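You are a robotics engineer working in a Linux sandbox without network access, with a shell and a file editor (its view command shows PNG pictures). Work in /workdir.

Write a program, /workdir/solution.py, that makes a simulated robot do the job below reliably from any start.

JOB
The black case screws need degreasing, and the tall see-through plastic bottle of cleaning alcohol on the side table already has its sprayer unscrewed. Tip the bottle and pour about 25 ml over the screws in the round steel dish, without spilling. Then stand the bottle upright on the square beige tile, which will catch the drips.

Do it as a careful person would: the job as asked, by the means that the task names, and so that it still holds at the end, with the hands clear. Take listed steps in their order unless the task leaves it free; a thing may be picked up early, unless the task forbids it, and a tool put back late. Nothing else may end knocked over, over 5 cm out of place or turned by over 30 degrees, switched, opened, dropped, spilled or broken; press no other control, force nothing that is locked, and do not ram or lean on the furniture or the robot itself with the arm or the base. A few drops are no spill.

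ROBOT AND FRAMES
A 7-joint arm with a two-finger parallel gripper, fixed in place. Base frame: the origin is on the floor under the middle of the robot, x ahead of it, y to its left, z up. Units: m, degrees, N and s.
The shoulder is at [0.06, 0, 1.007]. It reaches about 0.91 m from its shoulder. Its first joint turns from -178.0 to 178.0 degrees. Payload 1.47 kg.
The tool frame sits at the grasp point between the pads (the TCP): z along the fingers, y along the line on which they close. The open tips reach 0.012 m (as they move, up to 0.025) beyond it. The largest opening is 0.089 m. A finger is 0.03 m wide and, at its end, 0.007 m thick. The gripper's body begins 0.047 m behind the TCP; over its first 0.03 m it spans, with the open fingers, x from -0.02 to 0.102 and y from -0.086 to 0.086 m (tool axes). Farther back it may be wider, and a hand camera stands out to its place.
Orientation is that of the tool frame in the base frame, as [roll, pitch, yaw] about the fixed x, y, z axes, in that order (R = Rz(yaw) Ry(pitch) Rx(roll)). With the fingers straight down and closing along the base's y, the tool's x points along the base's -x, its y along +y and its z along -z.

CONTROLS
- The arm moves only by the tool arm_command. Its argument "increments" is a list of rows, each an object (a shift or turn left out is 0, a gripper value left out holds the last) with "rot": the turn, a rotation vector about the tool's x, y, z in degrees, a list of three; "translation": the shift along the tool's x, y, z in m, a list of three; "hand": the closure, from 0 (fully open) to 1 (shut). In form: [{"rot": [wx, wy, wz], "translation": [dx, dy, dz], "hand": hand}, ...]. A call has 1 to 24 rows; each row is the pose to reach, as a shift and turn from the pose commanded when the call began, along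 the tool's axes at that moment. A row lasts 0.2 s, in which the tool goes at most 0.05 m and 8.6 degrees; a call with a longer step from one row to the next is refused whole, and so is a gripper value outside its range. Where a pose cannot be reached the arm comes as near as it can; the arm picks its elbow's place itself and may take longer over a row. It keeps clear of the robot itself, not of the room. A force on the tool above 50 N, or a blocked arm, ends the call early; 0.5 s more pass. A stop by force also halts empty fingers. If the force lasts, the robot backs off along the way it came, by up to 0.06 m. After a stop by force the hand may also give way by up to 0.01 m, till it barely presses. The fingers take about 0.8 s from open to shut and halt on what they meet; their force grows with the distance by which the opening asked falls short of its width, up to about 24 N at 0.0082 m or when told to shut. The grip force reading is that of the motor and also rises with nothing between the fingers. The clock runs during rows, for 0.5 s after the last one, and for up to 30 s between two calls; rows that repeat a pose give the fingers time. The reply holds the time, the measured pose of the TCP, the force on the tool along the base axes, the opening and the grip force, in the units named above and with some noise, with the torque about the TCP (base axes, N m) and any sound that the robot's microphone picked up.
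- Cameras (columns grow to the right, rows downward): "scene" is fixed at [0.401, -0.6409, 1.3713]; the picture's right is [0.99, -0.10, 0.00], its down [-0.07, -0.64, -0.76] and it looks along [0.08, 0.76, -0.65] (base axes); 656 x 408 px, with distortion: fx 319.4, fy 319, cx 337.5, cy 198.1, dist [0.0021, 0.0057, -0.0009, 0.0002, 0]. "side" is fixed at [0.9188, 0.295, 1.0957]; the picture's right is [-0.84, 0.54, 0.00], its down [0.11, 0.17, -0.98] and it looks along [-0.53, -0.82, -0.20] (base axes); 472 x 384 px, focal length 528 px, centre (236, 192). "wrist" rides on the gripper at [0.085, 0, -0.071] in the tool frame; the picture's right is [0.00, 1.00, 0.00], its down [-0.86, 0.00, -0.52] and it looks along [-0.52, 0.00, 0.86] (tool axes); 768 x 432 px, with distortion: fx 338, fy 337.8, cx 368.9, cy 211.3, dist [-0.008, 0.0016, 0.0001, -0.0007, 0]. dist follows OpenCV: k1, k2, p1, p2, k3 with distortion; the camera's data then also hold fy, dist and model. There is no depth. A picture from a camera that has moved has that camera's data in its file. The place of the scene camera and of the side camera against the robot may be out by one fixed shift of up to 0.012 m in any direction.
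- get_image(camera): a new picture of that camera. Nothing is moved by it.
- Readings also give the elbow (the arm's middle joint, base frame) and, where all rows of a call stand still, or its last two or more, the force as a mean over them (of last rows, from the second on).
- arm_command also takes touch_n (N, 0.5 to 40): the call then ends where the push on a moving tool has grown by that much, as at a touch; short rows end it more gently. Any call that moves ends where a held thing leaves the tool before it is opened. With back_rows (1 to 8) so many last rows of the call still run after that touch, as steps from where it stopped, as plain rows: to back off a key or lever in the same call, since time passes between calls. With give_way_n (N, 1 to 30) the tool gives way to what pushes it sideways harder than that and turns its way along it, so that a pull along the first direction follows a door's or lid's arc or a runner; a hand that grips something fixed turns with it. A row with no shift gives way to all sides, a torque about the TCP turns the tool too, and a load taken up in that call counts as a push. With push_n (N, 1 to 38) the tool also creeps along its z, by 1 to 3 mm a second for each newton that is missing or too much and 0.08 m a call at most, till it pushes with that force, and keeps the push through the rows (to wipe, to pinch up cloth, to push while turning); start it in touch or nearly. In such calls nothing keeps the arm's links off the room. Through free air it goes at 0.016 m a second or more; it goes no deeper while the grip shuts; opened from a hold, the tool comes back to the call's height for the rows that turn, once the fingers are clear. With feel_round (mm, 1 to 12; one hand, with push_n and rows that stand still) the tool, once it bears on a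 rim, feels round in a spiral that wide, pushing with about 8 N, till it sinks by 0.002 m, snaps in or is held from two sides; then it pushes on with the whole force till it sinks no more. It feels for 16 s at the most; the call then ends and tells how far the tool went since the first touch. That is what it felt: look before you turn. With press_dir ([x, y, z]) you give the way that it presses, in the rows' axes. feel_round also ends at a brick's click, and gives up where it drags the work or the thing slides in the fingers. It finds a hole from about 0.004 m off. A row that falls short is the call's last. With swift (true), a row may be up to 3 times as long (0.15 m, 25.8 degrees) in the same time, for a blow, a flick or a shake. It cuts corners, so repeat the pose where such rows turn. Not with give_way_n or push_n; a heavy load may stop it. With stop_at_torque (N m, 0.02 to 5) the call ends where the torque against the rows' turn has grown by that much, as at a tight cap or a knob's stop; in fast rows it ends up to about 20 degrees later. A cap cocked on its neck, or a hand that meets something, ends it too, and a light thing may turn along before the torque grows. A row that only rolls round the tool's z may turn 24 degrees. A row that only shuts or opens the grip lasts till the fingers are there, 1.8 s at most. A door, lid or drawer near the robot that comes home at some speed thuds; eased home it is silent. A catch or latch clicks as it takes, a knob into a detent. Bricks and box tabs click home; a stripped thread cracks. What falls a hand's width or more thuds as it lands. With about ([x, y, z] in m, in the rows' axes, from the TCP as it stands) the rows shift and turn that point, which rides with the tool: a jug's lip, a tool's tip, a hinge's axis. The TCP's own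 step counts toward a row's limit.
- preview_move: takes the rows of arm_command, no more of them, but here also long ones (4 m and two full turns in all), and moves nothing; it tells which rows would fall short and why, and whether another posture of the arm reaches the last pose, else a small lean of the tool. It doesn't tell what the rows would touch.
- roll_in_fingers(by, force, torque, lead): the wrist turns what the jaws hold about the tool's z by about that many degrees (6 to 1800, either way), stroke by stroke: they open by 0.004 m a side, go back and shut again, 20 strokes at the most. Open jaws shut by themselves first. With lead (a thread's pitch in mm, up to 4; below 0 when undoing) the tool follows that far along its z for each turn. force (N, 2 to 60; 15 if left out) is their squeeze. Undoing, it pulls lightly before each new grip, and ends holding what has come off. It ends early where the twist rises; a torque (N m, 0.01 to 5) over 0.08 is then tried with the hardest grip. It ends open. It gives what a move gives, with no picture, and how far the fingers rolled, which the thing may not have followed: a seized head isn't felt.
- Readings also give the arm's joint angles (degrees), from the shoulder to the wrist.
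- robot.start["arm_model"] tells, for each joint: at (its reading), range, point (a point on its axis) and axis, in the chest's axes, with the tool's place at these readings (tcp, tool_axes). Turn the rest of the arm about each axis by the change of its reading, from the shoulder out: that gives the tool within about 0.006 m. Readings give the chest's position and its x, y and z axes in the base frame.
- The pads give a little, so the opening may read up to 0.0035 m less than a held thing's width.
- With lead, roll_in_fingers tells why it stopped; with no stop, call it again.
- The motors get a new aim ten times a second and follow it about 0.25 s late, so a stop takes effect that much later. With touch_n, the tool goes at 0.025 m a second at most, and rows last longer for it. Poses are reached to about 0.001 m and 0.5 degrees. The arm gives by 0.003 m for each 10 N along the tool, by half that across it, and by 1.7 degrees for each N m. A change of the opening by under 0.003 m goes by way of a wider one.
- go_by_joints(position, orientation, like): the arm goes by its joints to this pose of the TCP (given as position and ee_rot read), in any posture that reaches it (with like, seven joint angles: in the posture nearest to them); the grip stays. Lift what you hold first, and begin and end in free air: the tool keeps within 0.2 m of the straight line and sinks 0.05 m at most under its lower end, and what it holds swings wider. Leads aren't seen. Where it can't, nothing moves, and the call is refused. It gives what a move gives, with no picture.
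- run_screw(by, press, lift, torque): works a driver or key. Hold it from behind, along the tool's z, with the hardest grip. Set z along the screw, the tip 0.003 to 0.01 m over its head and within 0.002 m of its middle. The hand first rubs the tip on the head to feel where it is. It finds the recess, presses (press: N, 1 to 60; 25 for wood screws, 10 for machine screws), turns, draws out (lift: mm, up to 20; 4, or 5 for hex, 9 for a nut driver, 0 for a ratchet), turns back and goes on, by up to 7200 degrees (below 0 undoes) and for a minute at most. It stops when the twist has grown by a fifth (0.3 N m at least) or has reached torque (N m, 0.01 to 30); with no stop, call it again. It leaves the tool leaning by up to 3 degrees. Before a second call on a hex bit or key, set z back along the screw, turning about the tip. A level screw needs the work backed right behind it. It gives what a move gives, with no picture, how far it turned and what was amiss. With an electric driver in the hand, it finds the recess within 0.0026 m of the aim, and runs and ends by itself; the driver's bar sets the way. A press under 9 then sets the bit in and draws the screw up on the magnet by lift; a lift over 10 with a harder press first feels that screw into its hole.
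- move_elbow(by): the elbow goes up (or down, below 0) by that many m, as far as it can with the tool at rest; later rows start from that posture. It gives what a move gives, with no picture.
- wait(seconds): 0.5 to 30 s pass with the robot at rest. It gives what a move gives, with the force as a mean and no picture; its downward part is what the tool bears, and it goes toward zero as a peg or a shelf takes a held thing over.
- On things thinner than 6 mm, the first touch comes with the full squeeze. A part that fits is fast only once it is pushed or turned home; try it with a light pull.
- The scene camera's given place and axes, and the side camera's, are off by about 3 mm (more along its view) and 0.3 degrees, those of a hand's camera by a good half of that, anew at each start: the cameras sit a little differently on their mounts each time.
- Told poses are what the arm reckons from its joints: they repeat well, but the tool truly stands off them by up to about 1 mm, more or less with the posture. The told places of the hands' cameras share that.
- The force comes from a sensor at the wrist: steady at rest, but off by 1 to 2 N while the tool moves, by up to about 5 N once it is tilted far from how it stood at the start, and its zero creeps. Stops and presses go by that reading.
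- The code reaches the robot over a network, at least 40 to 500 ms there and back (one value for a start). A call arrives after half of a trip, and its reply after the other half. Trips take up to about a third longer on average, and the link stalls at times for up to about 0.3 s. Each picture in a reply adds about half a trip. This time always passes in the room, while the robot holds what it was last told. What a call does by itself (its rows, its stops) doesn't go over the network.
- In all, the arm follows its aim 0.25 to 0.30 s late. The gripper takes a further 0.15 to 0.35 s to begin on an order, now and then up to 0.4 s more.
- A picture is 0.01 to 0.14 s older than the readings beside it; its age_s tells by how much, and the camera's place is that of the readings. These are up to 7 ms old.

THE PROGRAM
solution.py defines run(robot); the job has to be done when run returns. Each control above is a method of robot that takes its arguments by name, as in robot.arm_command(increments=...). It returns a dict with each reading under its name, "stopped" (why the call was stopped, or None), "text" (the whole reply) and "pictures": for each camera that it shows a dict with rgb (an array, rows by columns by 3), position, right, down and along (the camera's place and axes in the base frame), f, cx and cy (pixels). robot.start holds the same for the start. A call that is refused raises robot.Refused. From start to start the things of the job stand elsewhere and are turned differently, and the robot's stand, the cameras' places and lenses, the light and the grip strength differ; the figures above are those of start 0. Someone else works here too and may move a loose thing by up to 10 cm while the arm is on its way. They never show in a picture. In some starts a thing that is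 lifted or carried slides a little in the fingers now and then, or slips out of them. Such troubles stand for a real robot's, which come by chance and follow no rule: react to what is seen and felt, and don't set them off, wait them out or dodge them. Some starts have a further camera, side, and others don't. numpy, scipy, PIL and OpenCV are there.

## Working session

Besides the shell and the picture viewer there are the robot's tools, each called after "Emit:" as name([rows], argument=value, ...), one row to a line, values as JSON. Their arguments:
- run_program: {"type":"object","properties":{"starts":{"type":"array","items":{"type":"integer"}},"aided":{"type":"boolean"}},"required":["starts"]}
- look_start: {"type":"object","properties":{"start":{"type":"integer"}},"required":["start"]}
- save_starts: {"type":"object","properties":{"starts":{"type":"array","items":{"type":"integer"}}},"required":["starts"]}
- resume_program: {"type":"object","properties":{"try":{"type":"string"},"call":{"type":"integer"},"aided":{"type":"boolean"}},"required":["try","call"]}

Start 0 reads:
t: 0.0
position: [0.2484, -0.3419, 1.1431]
ee_rot: [-179.9, 0.0, -180.0]
wrist_force: [0.0, 0.0, 0.0]
moment: [0.0, 0.0, 0.0]
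gripper_width: 0.0888
gripper_force: 0.0
joint angles: [-61.2, -15.2, 0.0, 103.8, 0.0, 91.4, 118.8]
elbow: [0.0469, 0.0231, 1.3039]
chest position: [-0.0002, 0.0001, 1.007]
chest axes: [[1.0, 0.0, 0.0], [0.0, 1.0, 0.0], [0.0, 0.0, 1.0]]
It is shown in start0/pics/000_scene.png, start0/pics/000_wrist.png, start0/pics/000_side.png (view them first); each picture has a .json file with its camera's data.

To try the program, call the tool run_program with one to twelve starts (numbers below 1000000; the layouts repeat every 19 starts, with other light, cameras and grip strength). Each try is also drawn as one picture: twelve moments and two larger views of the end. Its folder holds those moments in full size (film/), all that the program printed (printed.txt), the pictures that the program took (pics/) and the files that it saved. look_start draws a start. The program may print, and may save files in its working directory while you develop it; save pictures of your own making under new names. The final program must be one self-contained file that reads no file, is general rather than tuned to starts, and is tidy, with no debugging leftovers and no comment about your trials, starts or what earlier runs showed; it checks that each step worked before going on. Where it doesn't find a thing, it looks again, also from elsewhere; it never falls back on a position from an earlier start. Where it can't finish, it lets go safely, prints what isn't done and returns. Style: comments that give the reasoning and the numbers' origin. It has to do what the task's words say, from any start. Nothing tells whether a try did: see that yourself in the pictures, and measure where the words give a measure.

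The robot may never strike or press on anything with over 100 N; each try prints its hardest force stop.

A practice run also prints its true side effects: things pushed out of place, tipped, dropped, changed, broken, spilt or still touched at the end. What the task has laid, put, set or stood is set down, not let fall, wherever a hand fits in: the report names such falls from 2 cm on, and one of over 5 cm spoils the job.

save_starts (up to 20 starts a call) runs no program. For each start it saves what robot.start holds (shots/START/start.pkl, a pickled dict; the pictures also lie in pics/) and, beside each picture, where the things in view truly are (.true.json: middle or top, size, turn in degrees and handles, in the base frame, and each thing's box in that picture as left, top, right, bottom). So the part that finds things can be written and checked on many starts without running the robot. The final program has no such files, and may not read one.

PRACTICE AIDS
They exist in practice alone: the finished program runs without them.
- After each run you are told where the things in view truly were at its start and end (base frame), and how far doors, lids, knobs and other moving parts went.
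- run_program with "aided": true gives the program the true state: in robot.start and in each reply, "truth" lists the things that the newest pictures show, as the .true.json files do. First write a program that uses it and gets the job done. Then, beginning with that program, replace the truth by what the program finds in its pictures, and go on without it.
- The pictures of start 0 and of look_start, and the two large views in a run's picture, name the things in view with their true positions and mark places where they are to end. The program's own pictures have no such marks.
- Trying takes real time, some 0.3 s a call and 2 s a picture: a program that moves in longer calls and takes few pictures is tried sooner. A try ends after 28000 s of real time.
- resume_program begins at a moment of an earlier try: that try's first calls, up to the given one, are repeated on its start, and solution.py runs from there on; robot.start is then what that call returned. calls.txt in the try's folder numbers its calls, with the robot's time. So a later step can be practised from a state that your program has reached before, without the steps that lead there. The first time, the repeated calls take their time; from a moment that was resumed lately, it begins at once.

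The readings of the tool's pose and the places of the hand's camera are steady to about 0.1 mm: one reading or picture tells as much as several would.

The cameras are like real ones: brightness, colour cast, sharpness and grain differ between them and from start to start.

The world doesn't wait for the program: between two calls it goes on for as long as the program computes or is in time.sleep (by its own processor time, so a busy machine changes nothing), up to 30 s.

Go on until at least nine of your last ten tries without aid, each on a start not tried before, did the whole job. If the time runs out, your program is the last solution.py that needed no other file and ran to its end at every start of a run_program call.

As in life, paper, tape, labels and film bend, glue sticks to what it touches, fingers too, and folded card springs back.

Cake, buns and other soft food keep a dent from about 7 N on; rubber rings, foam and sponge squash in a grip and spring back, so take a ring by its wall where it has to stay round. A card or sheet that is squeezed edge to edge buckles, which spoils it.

```bash
cd /workdir; ls -laR . | head -50; for f in start0/pics/*.json; do echo $f; cat $f; echo; done; python3 -V; nproc; free -g
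```

```text
.:
total 16
drwxr-xr-x  4 agent agent 4096 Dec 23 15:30 .
drwxr-xr-x 22 root  root  4096 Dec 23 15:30 ..
drwxr-xr-x  2 agent agent 4096 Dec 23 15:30 pics
drwxr-xr-x  3 agent agent 4096 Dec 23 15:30 start0

./pics:
total 8
drwxr-xr-x 2 agent agent 4096 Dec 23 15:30 .
drwxr-xr-x 4 agent agent 4096 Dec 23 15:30 ..

./start0:
total 12
drwxr-xr-x 3 agent agent 4096 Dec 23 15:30 .
drwxr-xr-x 4 agent agent 4096 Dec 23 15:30 ..
drwxr-xr-x 2 agent agent 4096 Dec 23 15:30 pics

./start0/pics:
total 1016
drwxr-xr-x 2 agent agent   4096 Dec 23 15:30 .
drwxr-xr-x 3 agent agent   4096 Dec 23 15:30 ..
-rw-r--r-- 1 agent agent    275 Jan  1  1970 000_scene.json
-rw-r--r-- 1 agent agent 360436 Jan  1  1970 000_scene.png
-rw-r--r-- 1 agent agent    195 Jan  1  1970 000_side.json
-rw-r--r-- 1 agent agent 240817 Jan  1  1970 000_side.png
-rw-r--r-- 1 agent agent    276 Jan  1  1970 000_wrist.json
-rw-r--r-- 1 agent agent 415706 Jan  1  1970 000_wrist.png
start0/pics/000_scene.json
{"position": [0.401, -0.6409, 1.3713], "right": [0.9947, -0.1024, 0.0], "down": [-0.0663, -0.6445, -0.7617], "along": [0.078, 0.7577, -0.6479], "f": 319.4, "cx": 337.5, "cy": 198.1, "fy": 319.0, "dist": [0.0021, 0.0057, -0.0009, 0.0002, 0], "model": "radial", "age_s": 0.079}
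start0/pics/000_side.json
{"position": [0.9188, 0.295, 1.0957], "right": [-0.842, 0.5394, 0.0], "down": [0.1099, 0.1715, -0.979], "along": [-0.5281, -0.8244, -0.2037], "f": 527.5, "cx": 236.0, "cy": 192.0, "age_s": 0.077}
start0/pics/000_wrist.json
{"position": [0.1635, -0.3428, 1.2142], "right": [-0.0001, 1.0, -0.0021], "down": [0.8558, 0.0012, 0.5174], "along": [0.5174, -0.0019, -0.8558], "f": 338.0, "cx": 368.9, "cy": 211.3, "fy": 337.8, "dist": [-0.008, 0.0016, 0.0001, -0.0007, 0], "model": "radial", "age_s": 0.042}
Python 3.13.15
2
               total        used        free      shared  buff/cache   available
Mem:               3           0           3           0           0           3
Swap:              0           0           0
```

View /workdir/start0/pics/000_scene.png

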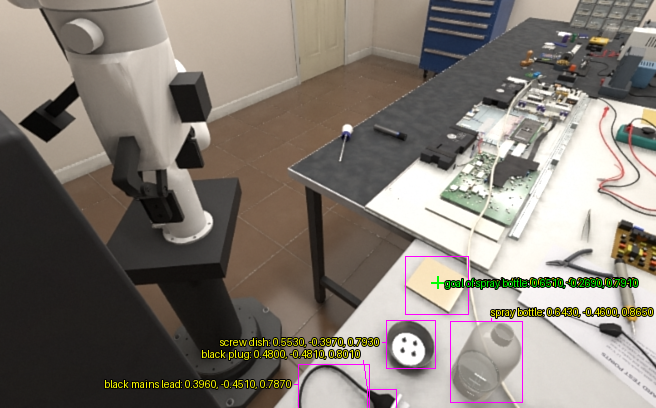

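View /workdir/start0/pics/000_wrist.png

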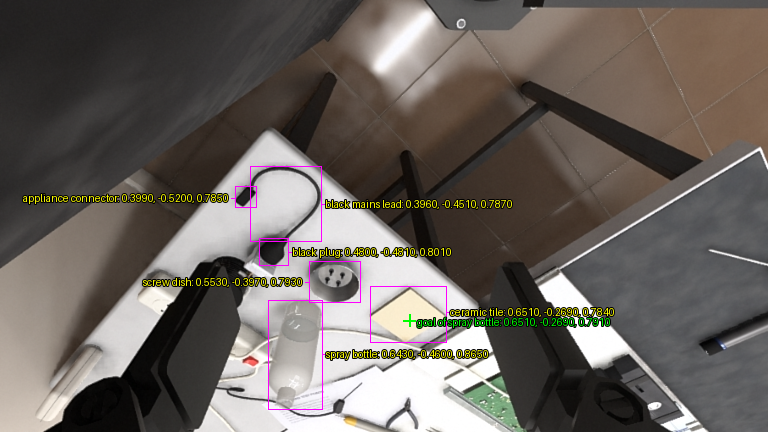

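View /workdir/start0/pics/000_side.png

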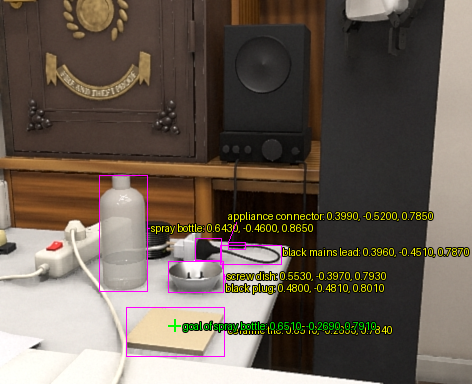

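Emit:
save_starts(starts=[0,1,2,3,4,5,6,7,8,9,10,11,12,13,14,15,16,17,18,19])

```text
shots/0: start.pkl, pics/000_scene.true.json, pics/000_wrist.true.json, pics/000_side.true.json
shots/1: start.pkl, pics/000_scene.true.json, pics/000_wrist.true.json, pics/000_side.true.json
shots/2: start.pkl, pics/000_scene.true.json, pics/000_wrist.true.json, pics/000_side.true.json
shots/3: start.pkl, pics/000_scene.true.json, pics/000_wrist.true.json, pics/000_side.true.json
shots/4: start.pkl, pics/000_scene.true.json, pics/000_wrist.true.json, pics/000_side.true.json
shots/5: start.pkl, pics/000_scene.true.json, pics/000_wrist.true.json, pics/000_side.true.json
shots/6: start.pkl, pics/000_scene.true.json, pics/000_wrist.true.json, pics/000_side.true.json
shots/7: start.pkl, pics/000_scene.true.json, pics/000_wrist.true.json, pics/000_side.true.json
shots/8: start.pkl, pics/000_scene.true.json, pics/000_wrist.true.json, pics/000_side.true.json
shots/9: start.pkl, pics/000_scene.true.json, pics/000_wrist.true.json, pics/000_side.true.json
shots/10: start.pkl, pics/000_scene.true.json, pics/000_wrist.true.json, pics/000_side.true.json
shots/11: start.pkl, pics/000_scene.true.json, pics/000_wrist.true.json, pics/000_side.true.json
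shots/12: start.pkl, pics/000_scene.true.json, pics/000_wrist.true.json, pics/000_side.true.json
shots/13: start.pkl, pics/000_scene.true.json, pics/000_wrist.true.json, pics/000_side.true.json
shots/14: start.pkl, pics/000_scene.true.json, pics/000_wrist.true.json, pics/000_side.true.json
shots/15: start.pkl, pics/000_scene.true.json, pics/000_wrist.true.json, pics/000_side.true.json
shots/16: start.pkl, pics/000_scene.true.json, pics/000_wrist.true.json, pics/000_side.true.json
shots/17: start.pkl, pics/000_scene.true.json, pics/000_wrist.true.json, pics/000_side.true.json
shots/18: start.pkl, pics/000_scene.true.json, pics/000_wrist.true.json, pics/000_side.true.json
shots/19: start.pkl, pics/000_scene.true.json, pics/000_wrist.true.json, pics/000_side.true.json
```

```bash
cd /workdir; ls -R shots/0; for f in shots/0/pics/*.true.json; do echo $f; cat $f; echo; done; python3 -c "
import pickle
d=pickle.load(open('shots/0/start.pkl','rb'))
for k,v in d.items():
    if k=='pictures':
        for c,p in v.items(): print(c,{a:(b if a!='rgb' else b.shape) for a,b in p.items()})
    else: print(k,repr(v))
"; pip list 2>/dev/null
```

```text
shots/0:
pics
start.pkl

shots/0/pics:
000_scene.json
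000_scene.png
000_scene.true.json
000_side.json
000_side.png
000_side.true.json
000_wrist.json
000_wrist.png
000_wrist.true.json
shots/0/pics/000_scene.true.json
{"time_s": 0.0, "things": [{"name": "spray bottle", "centre": [0.643, -0.46, 0.865], "size": [0.067, 0.066, 0.17], "yaw": 135.0, "tilt": 0, "foot_top_z": [0.78, 0.95], "box": [450, 321, 522, 402]}, {"name": "screw dish", "centre": [0.553, -0.397, 0.793], "size": [0.084, 0.082, 0.025], "yaw": 111.0, "tilt": 0, "foot_top_z": [0.78, 0.805], "box": [386, 320, 435, 368]}, {"name": "ceramic tile", "centre": [0.651, -0.269, 0.784], "size": [0.1, 0.1, 0.008], "yaw": 135.0, "tilt": 0, "foot_top_z": [0.78, 0.788], "box": [405, 256, 468, 314]}, {"name": "black mains lead", "centre": [0.396, -0.451, 0.787], "corners": [[0.38, -0.507, 0.784], [0.466, -0.468, 0.801], [0.408, -0.414, 0.784], [0.359, -0.444, 0.783]], "top_z": 0.801, "box": [298, 364, 369, 410]}, {"name": "appliance connector", "centre": [0.399, -0.52, 0.785], "size": [0.032, 0.016, 0.01], "yaw": 135.0, "tilt": 0, "foot_top_z": [0.78, 0.79]}, {"name": "black plug", "centre": [0.48, -0.481, 0.801], "size": [0.037, 0.037, 0.04], "yaw": -45.0, "tilt": 90, "foot_top_z": [0.782, 0.819], "box": [367, 389, 396, 410]}]}
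shots/0/pics/000_side.true.json
{"time_s": 0.0, "things": [{"name": "spray bottle", "centre": [0.643, -0.46, 0.865], "size": [0.067, 0.066, 0.17], "yaw": 135.0, "tilt": 0, "foot_top_z": [0.78, 0.95], "box": [99, 175, 147, 291]}, {"name": "screw dish", "centre": [0.553, -0.397, 0.793], "size": [0.084, 0.082, 0.025], "yaw": 111.0, "tilt": 0, "foot_top_z": [0.78, 0.805], "box": [168, 261, 223, 292]}, {"name": "ceramic tile", "centre": [0.651, -0.269, 0.784], "size": [0.1, 0.1, 0.008], "yaw": 135.0, "tilt": 0, "foot_top_z": [0.78, 0.788], "box": [126, 307, 224, 356]}, {"name": "black mains lead", "centre": [0.396, -0.451, 0.787], "corners": [[0.38, -0.507, 0.784], [0.466, -0.468, 0.801], [0.408, -0.414, 0.784], [0.359, -0.444, 0.783]], "top_z": 0.801, "box": [220, 245, 281, 264]}, {"name": "appliance connector", "centre": [0.399, -0.52, 0.785], "size": [0.032, 0.016, 0.01], "yaw": 135.0, "tilt": 0, "foot_top_z": [0.78, 0.79], "box": [228, 242, 245, 249]}, {"name": "black plug", "centre": [0.48, -0.481, 0.801], "size": [0.037, 0.037, 0.04], "yaw": -45.0, "tilt": 90, "foot_top_z": [0.782, 0.819], "box": [195, 238, 221, 260]}]}
shots/0/pics/000_wrist.true.json
{"time_s": 0.0, "things": [{"name": "spray bottle", "centre": [0.643, -0.46, 0.865], "size": [0.067, 0.066, 0.17], "yaw": 135.0, "tilt": 0, "foot_top_z": [0.78, 0.95], "box": [268, 300, 322, 409]}, {"name": "screw dish", "centre": [0.553, -0.397, 0.793], "size": [0.084, 0.082, 0.025], "yaw": 111.0, "tilt": 0, "foot_top_z": [0.78, 0.805], "box": [309, 261, 360, 302]}, {"name": "ceramic tile", "centre": [0.651, -0.269, 0.784], "size": [0.1, 0.1, 0.008], "yaw": 135.0, "tilt": 0, "foot_top_z": [0.78, 0.788], "box": [370, 286, 446, 342]}, {"name": "black mains lead", "centre": [0.396, -0.451, 0.787], "corners": [[0.38, -0.507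, 0.784], [0.466, -0.468, 0.801], [0.408, -0.414, 0.784], [0.359, -0.444, 0.783]], "top_z": 0.801, "box": [250, 166, 321, 241]}, {"name": "appliance connector", "centre": [0.399, -0.52, 0.785], "size": [0.032, 0.016, 0.01], "yaw": 135.0, "tilt": 0, "foot_top_z": [0.78, 0.79], "box": [235, 186, 256, 207]}, {"name": "black plug", "centre": [0.48, -0.481, 0.801], "size": [0.037, 0.037, 0.04], "yaw": -45.0, "tilt": 90, "foot_top_z": [0.782, 0.819], "box": [259, 238, 288, 265]}]}
stopped None
text 't: 0.0\nposition: [0.2484, -0.3419, 1.1431]\nee_rot: [-179.9, 0.0, -180.0]\nwrist_force: [0.0, 0.0, 0.0]\nmoment: [0.0, 0.0, 0.0]\ngripper_width: 0.0888\ngripper_force: 0.0\njoint angles: [-61.2, -15.2, 0.0, 103.8, 0.0, 91.4, 118.8]\nelbow: [0.0469, 0.0231, 1.3039]\nchest position: [-0.0002, 0.0001, 1.007]\nchest axes: [[1.0, 0.0, 0.0], [0.0, 1.0, 0.0], [0.0, 0.0, 1.0]]'
t 0.0
position [0.2484, -0.3419, 1.1431]
ee_rot [-179.9, 0.0, -180.0]
wrist_force [0.0, 0.0, 0.0]
moment [0.0, 0.0, 0.0]
gripper_width 0.0888
gripper_force 0.0
joint angles [-61.2, -15.2, 0.0, 103.8, 0.0, 91.4, 118.8]
elbow [0.0469, 0.0231, 1.3039]
chest position [-0.0002, 0.0001, 1.007]
chest axes [[1.0, 0.0, 0.0], [0.0, 1.0, 0.0], [0.0, 0.0, 1.0]]
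scene {'position': array([ 0.401 , -0.6409,  1.3713]), 'right': array([ 0.9947, -0.1024,  0.    ]), 'down': array([-0.0663, -0.6445, -0.7617]), 'along': array([ 0.078 ,  0.7577, -0.6479]), 'f': 319.4, 'cx': 337.5, 'cy': 198.1, 'fy': 319.0, 'dist': array([ 0.0021,  0.0057, -0.0009,  0.0002,  0.    ]), 'model': 'radial', 'age_s': 0.079, 'rgb': (408, 656, 3)}
wrist {'position': array([ 0.1635, -0.3428,  1.2142]), 'right': array([-1.0e-04,  1.0e+00, -2.1e-03]), 'down': array([0.8558, 0.0012, 0.5174]), 'along': array([ 0.5174, -0.0019, -0.8558]), 'f': 338.0, 'cx': 368.9, 'cy': 211.3, 'fy': 337.8, 'dist': array([-0.008 ,  0.0016,  0.0001, -0.0007,  0.    ]), 'model': 'radial', 'age_s': 0.042, 'rgb': (432, 768, 3)}
side {'position': array([0.9188, 0.295 , 1.0957]), 'right': array([-0.842 ,  0.5394,  0.    ]), 'down': array([ 0.1099,  0.1715, -0.979 ]), 'along': array([-0.5281, -0.8244, -0.2037]), 'f': 527.5, 'cx': 236.0, 'cy': 192.0, 'age_s': 0.077, 'rgb': (384, 472, 3)}
arm_model {'at': [-61.18, -15.23, 0.03, 103.75, -0.01, 91.4, 118.82], 'range': [[-175.0, 175.0], [-116.0, 118.0], [-175.0, 175.0], [-3.0, 181.0], [-175.0, 175.0], [-95.0, 178.0], [-175.0, 175.0]], 'point': [[0.06, 0.0, 0.0], [0.06, 0.0, 0.0], [0.0229, 0.0674, 0.2827], [0.0473, 0.0231, 0.2965], [0.2116, -0.2751, 0.3828], [0.2116, -0.2751, 0.3828], [0.2483, -0.3418, 0.2859]], 'axis': [[0.0, 0.0, 1.0], [0.8762, 0.482, 0.0], [-0.1266, 0.2302, 0.9649], [0.8759, 0.4824, -0.0001], [0.4823, -0.8756, 0.0258], [0.8759, 0.4824, -0.0003], [0.0004, -0.0013, -1.0]], 'slides': [False, False, False, False, False, False, False], 'tcp': [0.2483, -0.342, 0.1361], 'tool_axes': [[-1.0, -0.0004, -0.0004], [-0.0004, 1.0, -0.0013], [0.0004, -0.0013, -1.0]]}
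```

```bash
cd /workdir; cat > summ.py <<'E'
import pickle,json,glob,numpy as np
for s in range(20):
    d=pickle.load(open(f'shots/{s}/start.pkl','rb'))
    th={}
    for f in glob.glob(f'shots/{s}/pics/*.true.json'):
        for t in json.load(open(f))['things']: th[t['name']]=t
    print(s,d['position'],d['ee_rot'],d['chest position'],list(d['pictures']), np.round(d['pictures']['scene']['position'],2))
    for n in ['spray bottle','screw dish','ceramic tile']:
        t=th.get(n); print('    ',n,t and (t['centre'],t['size'],t['yaw'],t['foot_top_z']))
    print('    ',[n for n in th if n not in ['spray bottle','screw dish','ceramic tile']])
E
python3 summ.py
python3 - <<'E'
from PIL import Image
for cam,sz in (('scene',(492,306)),('wrist',(512,288)),('side',(378,307))):
    W=Image.new('RGB',(sz[0]*4,sz[1]*5))
    for s in range(20):
        try: im=Image.open(f'/workdir/shots/{s}/pics/000_{cam}.png')
        except: continue
        if cam=='scene' or 1: print(cam,s,im.size,end='; ')
        W.paste(im.resize(sz),((s%4)*sz[0],(s//4)*sz[1]))
    W.save(f'/tmp/all_{cam}.png')
E
```

```text
0 [0.2484, -0.3419, 1.1431] [-179.9, 0.0, -180.0] [-0.0002, 0.0001, 1.007] ['scene', 'wrist', 'side'] [ 0.4  -0.64  1.37]
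     spray bottle ([0.643, -0.46, 0.865], [0.067, 0.066, 0.17], 135.0, [0.78, 0.95])
     screw dish ([0.553, -0.397, 0.793], [0.084, 0.082, 0.025], 111.0, [0.78, 0.805])
     ceramic tile ([0.651, -0.269, 0.784], [0.1, 0.1, 0.008], 135.0, [0.78, 0.788])
     ['black mains lead', 'appliance connector', 'black plug']
1 [0.4151, -0.0706, 1.1215] [180.0, 0.0, 180.0] [-0.0, 0.0001, 1.0071] ['scene', 'wrist', 'side'] [0.06 0.5  1.37]
     spray bottle ([0.643, -0.46, 0.865], [0.067, 0.066, 0.17], 135.0, [0.78, 0.95])
     screw dish ([0.513, -0.341, 0.793], [0.084, 0.082, 0.025], -143.0, [0.78, 0.805])
     ceramic tile ([0.651, -0.269, 0.784], [0.1, 0.1, 0.008], 135.0, [0.78, 0.788])
     ['back cover screw']
2 [0.2779, -0.3305, 1.0777] [179.9, 0.1, -179.9] [0.0001, 0.0, 1.007] ['scene', 'wrist', 'side'] [0.05 0.49 1.38]
     spray bottle ([0.573, -0.46, 0.865], [0.067, 0.066, 0.17], 135.0, [0.78, 0.95])
     screw dish ([0.467, -0.38, 0.793], [0.084, 0.082, 0.025], 19.0, [0.78, 0.805])
     ceramic tile ([0.58, -0.269, 0.784], [0.1, 0.1, 0.008], 135.0, [0.78, 0.788])
     ['black mains lead', 'black plug', 'back cover screw', 'appliance connector', 'travel adaptor', 'wire reel']
3 [0.2498, -0.3853, 1.0988] [180.0, 0.0, 180.0] [-0.0001, 0.0001, 1.0072] ['scene', 'wrist', 'side'] [0.05 0.64 1.53]
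     spray bottle ([0.537, -0.495, 0.865], [0.067, 0.066, 0.17], 135.0, [0.78, 0.95])
     screw dish ([0.435, -0.366, 0.793], [0.084, 0.082, 0.025], 126.0, [0.78, 0.805])
     ceramic tile ([0.544, -0.304, 0.784], [0.1, 0.1, 0.008], 135.0, [0.78, 0.788])
     ['black mains lead', 'black plug', 'back cover screw', 'appliance connector', 'travel adaptor', 'wire reel']
4 [-0.0568, -0.3563, 1.0407] [-180.0, 0.0, 180.0] [-0.0, -0.0, 1.0071] ['scene', 'wrist', 'side'] [ 0.4  -0.5   1.53]
     spray bottle ([0.13, -0.88, 0.865], [0.067, 0.066, 0.17], 90.0, [0.78, 0.95])
     screw dish ([0.091, -0.691, 0.793], [0.084, 0.082, 0.025], 68.0, [0.78, 0.805])
     ceramic tile ([0.27, -0.75, 0.784], [0.1, 0.1, 0.008], 90.0, [0.78, 0.788])
     ['black mains lead', 'back cover screw']
5 [0.3845, -0.0745, 1.101] [-179.9, 0.1, 179.9] [-0.0, -0.0001, 1.0071] ['scene', 'wrist', 'side'] [ 0.22 -0.49  1.53]
     spray bottle ([0.679, -0.495, 0.865], [0.067, 0.066, 0.17], 135.0, [0.78, 0.95])
     screw dish ([0.535, -0.376, 0.793], [0.084, 0.082, 0.025], 108.0, [0.78, 0.805])
     ceramic tile ([0.686, -0.304, 0.784], [0.1, 0.1, 0.008], 135.0, [0.78, 0.788])
     ['back cover screw']
6 [0.403, -0.306, 1.067] [180.0, 0.0, -180.0] [-0.0001, 0.0001, 1.0071] ['scene', 'wrist', 'side'] [0.05 0.49 1.53]
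     spray bottle ([0.573, -0.46, 0.865], [0.067, 0.066, 0.17], 135.0, [0.78, 0.95])
     screw dish ([0.474, -0.402, 0.793], [0.084, 0.082, 0.025], -71.0, [0.78, 0.805])
     ceramic tile ([0.58, -0.269, 0.784], [0.1, 0.1, 0.008], 135.0, [0.78, 0.788])
     ['back cover screw', 'black plug', 'black mains lead', 'travel adaptor', 'appliance connector', 'wire reel', 'television plug', 'power strip switch', 'power strip']
7 [0.2302, -0.4474, 1.1089] [-180.0, 0.0, 180.0] [-0.0001, 0.0, 1.0072] ['scene', 'wrist', 'side'] [0.05 0.64 1.53]
     spray bottle ([0.502, -0.46, 0.865], [0.067, 0.066, 0.17], 135.0, [0.78, 0.95])
     screw dish ([0.43, -0.392, 0.793], [0.084, 0.082, 0.025], 46.0, [0.78, 0.805])
     ceramic tile ([0.509, -0.269, 0.784], [0.1, 0.1, 0.008], 135.0, [0.78, 0.788])
     ['black mains lead', 'black plug', 'appliance connector', 'travel adaptor', 'wire reel', 'back cover screw', 'television plug', 'power strip']
8 [0.4393, 0.0731, 1.1449] [-180.0, 0.1, -180.0] [-0.0002, 0.0001, 1.007] ['scene', 'wrist', 'side'] [ 0.23 -0.5   1.37]
     spray bottle ([0.643, -0.53, 0.865], [0.067, 0.066, 0.17], 135.0, [0.78, 0.95])
     screw dish ([0.575, -0.466, 0.793], [0.084, 0.082, 0.025], 45.0, [0.78, 0.805])
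     ceramic tile ([0.651, -0.339, 0.784], [0.1, 0.1, 0.008], 135.0, [0.78, 0.788])
     ['sprayer collar', 'spray head']
9 [0.3918, 0.0417, 1.0496] [-180.0, 0.0, 180.0] [0.0001, 0.0001, 1.0071] ['scene', 'wrist', 'side'] [ 0.06 -0.65  1.53]
     spray bottle ([0.537, -0.424, 0.865], [0.067, 0.066, 0.17], 135.0, [0.78, 0.95])
     screw dish ([0.466, -0.312, 0.793], [0.084, 0.082, 0.025], -143.0, [0.78, 0.805])
     ceramic tile ([0.544, -0.233, 0.784], [0.1, 0.1, 0.008], 135.0, [0.78, 0.788])
     ['sprayer collar', 'back cover screw']
10 [0.5496, -0.0113, 1.0956] [-180.0, 0.0, 179.9] [-0.0001, 0.0, 1.0071] ['scene', 'wrist', 'side'] [ 0.06 -0.65  1.53]
     spray bottle ([0.608, -0.424, 0.865], [0.067, 0.066, 0.17], 135.0, [0.78, 0.95])
     screw dish ([0.512, -0.344, 0.793], [0.084, 0.082, 0.025], 79.0, [0.78, 0.805])
     ceramic tile ([0.615, -0.233, 0.784], [0.1, 0.1, 0.008], 135.0, [0.78, 0.788])
     ['back cover screw']
11 [0.1337, -0.2914, 1.1409] [180.0, 0.0, 180.0] [-0.0, 0.0001, 1.0069] ['scene', 'wrist', 'side'] [ 0.4  -0.64  1.37]
     spray bottle ([0.608, -0.495, 0.865], [0.067, 0.066, 0.17], 135.0, [0.78, 0.95])
     screw dish ([0.494, -0.416, 0.793], [0.084, 0.082, 0.025], -72.0, [0.78, 0.805])
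     ceramic tile ([0.615, -0.304, 0.784], [0.1, 0.1, 0.008], 135.0, [0.78, 0.788])
     []
12 [0.5494, -0.0111, 1.096] [180.0, 0.0, -180.0] [-0.0001, 0.0, 1.007] ['scene', 'wrist', 'side'] [0.22 0.64 1.38]
     spray bottle ([0.643, -0.46, 0.865], [0.067, 0.066, 0.17], 135.0, [0.78, 0.95])
     screw dish ([0.541, -0.329, 0.793], [0.084, 0.082, 0.025], -137.0, [0.78, 0.805])
     ceramic tile ([0.651, -0.269, 0.784], [0.1, 0.1, 0.008], 135.0, [0.78, 0.788])
     ['back cover screw']
13 [0.3699, -0.0526, 1.0951] [-179.9, 0.1, -179.9] [-0.0001, 0.0001, 1.0069] ['scene', 'wrist', 'side'] [ 0.06 -0.64  1.37]
     spray bottle ([0.537, -0.424, 0.865], [0.067, 0.066, 0.17], 135.0, [0.78, 0.95])
     screw dish ([0.394, -0.317, 0.793], [0.084, 0.082, 0.025], -109.0, [0.78, 0.805])
     ceramic tile ([0.544, -0.233, 0.784], [0.1, 0.1, 0.008], 135.0, [0.78, 0.788])
     ['back cover screw']
14 [0.441, -0.3006, 1.0432] [179.9, 0.1, -179.9] [0.0002, 0.0, 1.007] ['scene', 'wrist', 'side'] [0.23 0.64 1.37]
     spray bottle ([0.608, -0.495, 0.865], [0.067, 0.066, 0.17], 135.0, [0.78, 0.95])
     screw dish ([0.523, -0.414, 0.793], [0.084, 0.082, 0.025], -109.0, [0.78, 0.805])
     ceramic tile ([0.615, -0.304, 0.784], [0.1, 0.1, 0.008], 135.0, [0.78, 0.788])
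     ['back cover screw', 'black plug', 'black mains lead', 'travel adaptor', 'appliance connector', 'wire reel', 'television plug', 'power strip switch']
15 [0.3573, -0.2938, 1.1075] [-180.0, 0.0, -180.0] [0.0002, -0.0, 1.0071] ['scene', 'wrist', 'side'] [0.06 0.49 1.37]
     spray bottle ([0.537, -0.424, 0.865], [0.067, 0.066, 0.17], 135.0, [0.78, 0.95])
     screw dish ([0.368, -0.322, 0.793], [0.084, 0.082, 0.025], 55.0, [0.78, 0.805])
     ceramic tile ([0.544, -0.233, 0.784], [0.1, 0.1, 0.008], 135.0, [0.78, 0.788])
     ['back cover screw', 'black plug', 'black mains lead', 'travel adaptor', 'appliance connector', 'wire reel', 'television plug', 'power strip switch']
16 [0.0779, -0.3102, 1.1352] [179.9, 0.0, -179.9] [-0.0, 0.0, 1.0071] ['scene', 'wrist', 'side'] [0.4  0.49 1.37]
     spray bottle ([0.537, -0.495, 0.865], [0.067, 0.066, 0.17], 135.0, [0.78, 0.95])
     screw dish ([0.436, -0.361, 0.793], [0.084, 0.082, 0.025], -111.0, [0.78, 0.805])
     ceramic tile ([0.544, -0.304, 0.784], [0.1, 0.1, 0.008], 135.0, [0.78, 0.788])
     ['black mains lead']
17 [0.3741, -0.1171, 1.0737] [-180.0, 0.0, -180.0] [-0.0, 0.0, 1.007] ['scene', 'wrist', 'side'] [ 0.06 -0.49  1.53]
     spray bottle ([0.643, -0.53, 0.865], [0.067, 0.066, 0.17], 135.0, [0.78, 0.95])
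     screw dish ([0.513, -0.402, 0.793], [0.084, 0.082, 0.025], 175.0, [0.78, 0.805])
     ceramic tile ([0.651, -0.339, 0.784], [0.1, 0.1, 0.008], 135.0, [0.78, 0.788])
     ['back cover screw']
18 [0.0535, -0.3158, 1.1006] [179.7, 0.2, 179.7] [-0.0001, 0.0001, 1.0071] ['scene', 'wrist', 'side'] [0.4  0.49 1.37]
     spray bottle ([0.537, -0.495, 0.865], [0.067, 0.066, 0.17], 135.0, [0.78, 0.95])
     screw dish ([0.392, -0.429, 0.793], [0.084, 0.082, 0.025], 45.0, [0.78, 0.805])
     ceramic tile ([0.544, -0.304, 0.784], [0.1, 0.1, 0.008], 135.0, [0.78, 0.788])
     ['black mains lead']
19 [0.3979, -0.25, 1.1394] [-180.0, 0.0, -179.9] [0.0002, 0.0001, 1.007] ['scene', 'wrist', 'side'] [ 0.23 -0.65  1.53]
     spray bottle ([0.643, -0.46, 0.865], [0.067, 0.066, 0.17], 135.0, [0.78, 0.95])
     screw dish ([0.553, -0.397, 0.793], [0.084, 0.082, 0.025], 111.0, [0.78, 0.805])
     ceramic tile ([0.651, -0.269, 0.784], [0.1, 0.1, 0.008], 135.0, [0.78, 0.788])
     ['back cover screw', 'black mains lead', 'black plug', 'travel adaptor', 'appliance connector']
scene 0 (656, 408); scene 1 (656, 408); scene 2 (656, 408); scene 3 (656, 408); scene 4 (656, 408); scene 5 (656, 408); scene 6 (656, 408); scene 7 (656, 408); scene 8 (656, 408); scene 9 (656, 408); scene 10 (656, 408); scene 11 (656, 408); scene 12 (656, 408); scene 13 (656, 408); scene 14 (656, 408); scene 15 (656, 408); scene 16 (656, 408); scene 17 (656, 408); scene 18 (656, 408); scene 19 (656, 408); wrist 0 (768, 432); wrist 1 (768, 432); wrist 2 (768, 432); wrist 3 (768, 432); wrist 4 (768, 432); wrist 5 (768, 432); wrist 6 (768, 432); wrist 7 (768, 432); wrist 8 (768, 432); wrist 9 (768, 432); wrist 10 (768, 432); wrist 11 (768, 432); wrist 12 (768, 432); wrist 13 (768, 432); wrist 14 (768, 432); wrist 15 (768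, 432); wrist 16 (768, 432); wrist 17 (768, 432); wrist 18 (768, 432); wrist 19 (768, 432); side 0 (472, 384); side 1 (472, 384); side 2 (472, 384); side 3 (472, 384); side 4 (472, 384); side 5 (472, 384); side 6 (472, 384); side 7 (472, 384); side 8 (472, 384); side 9 (472, 384); side 10 (472, 384); side 11 (472, 384); side 12 (472, 384); side 13 (472, 384); side 14 (472, 384); side 15 (472, 384); side 16 (472, 384); side 17 (472, 384); side 18 (472, 384); side 19 (472, 384); 
```

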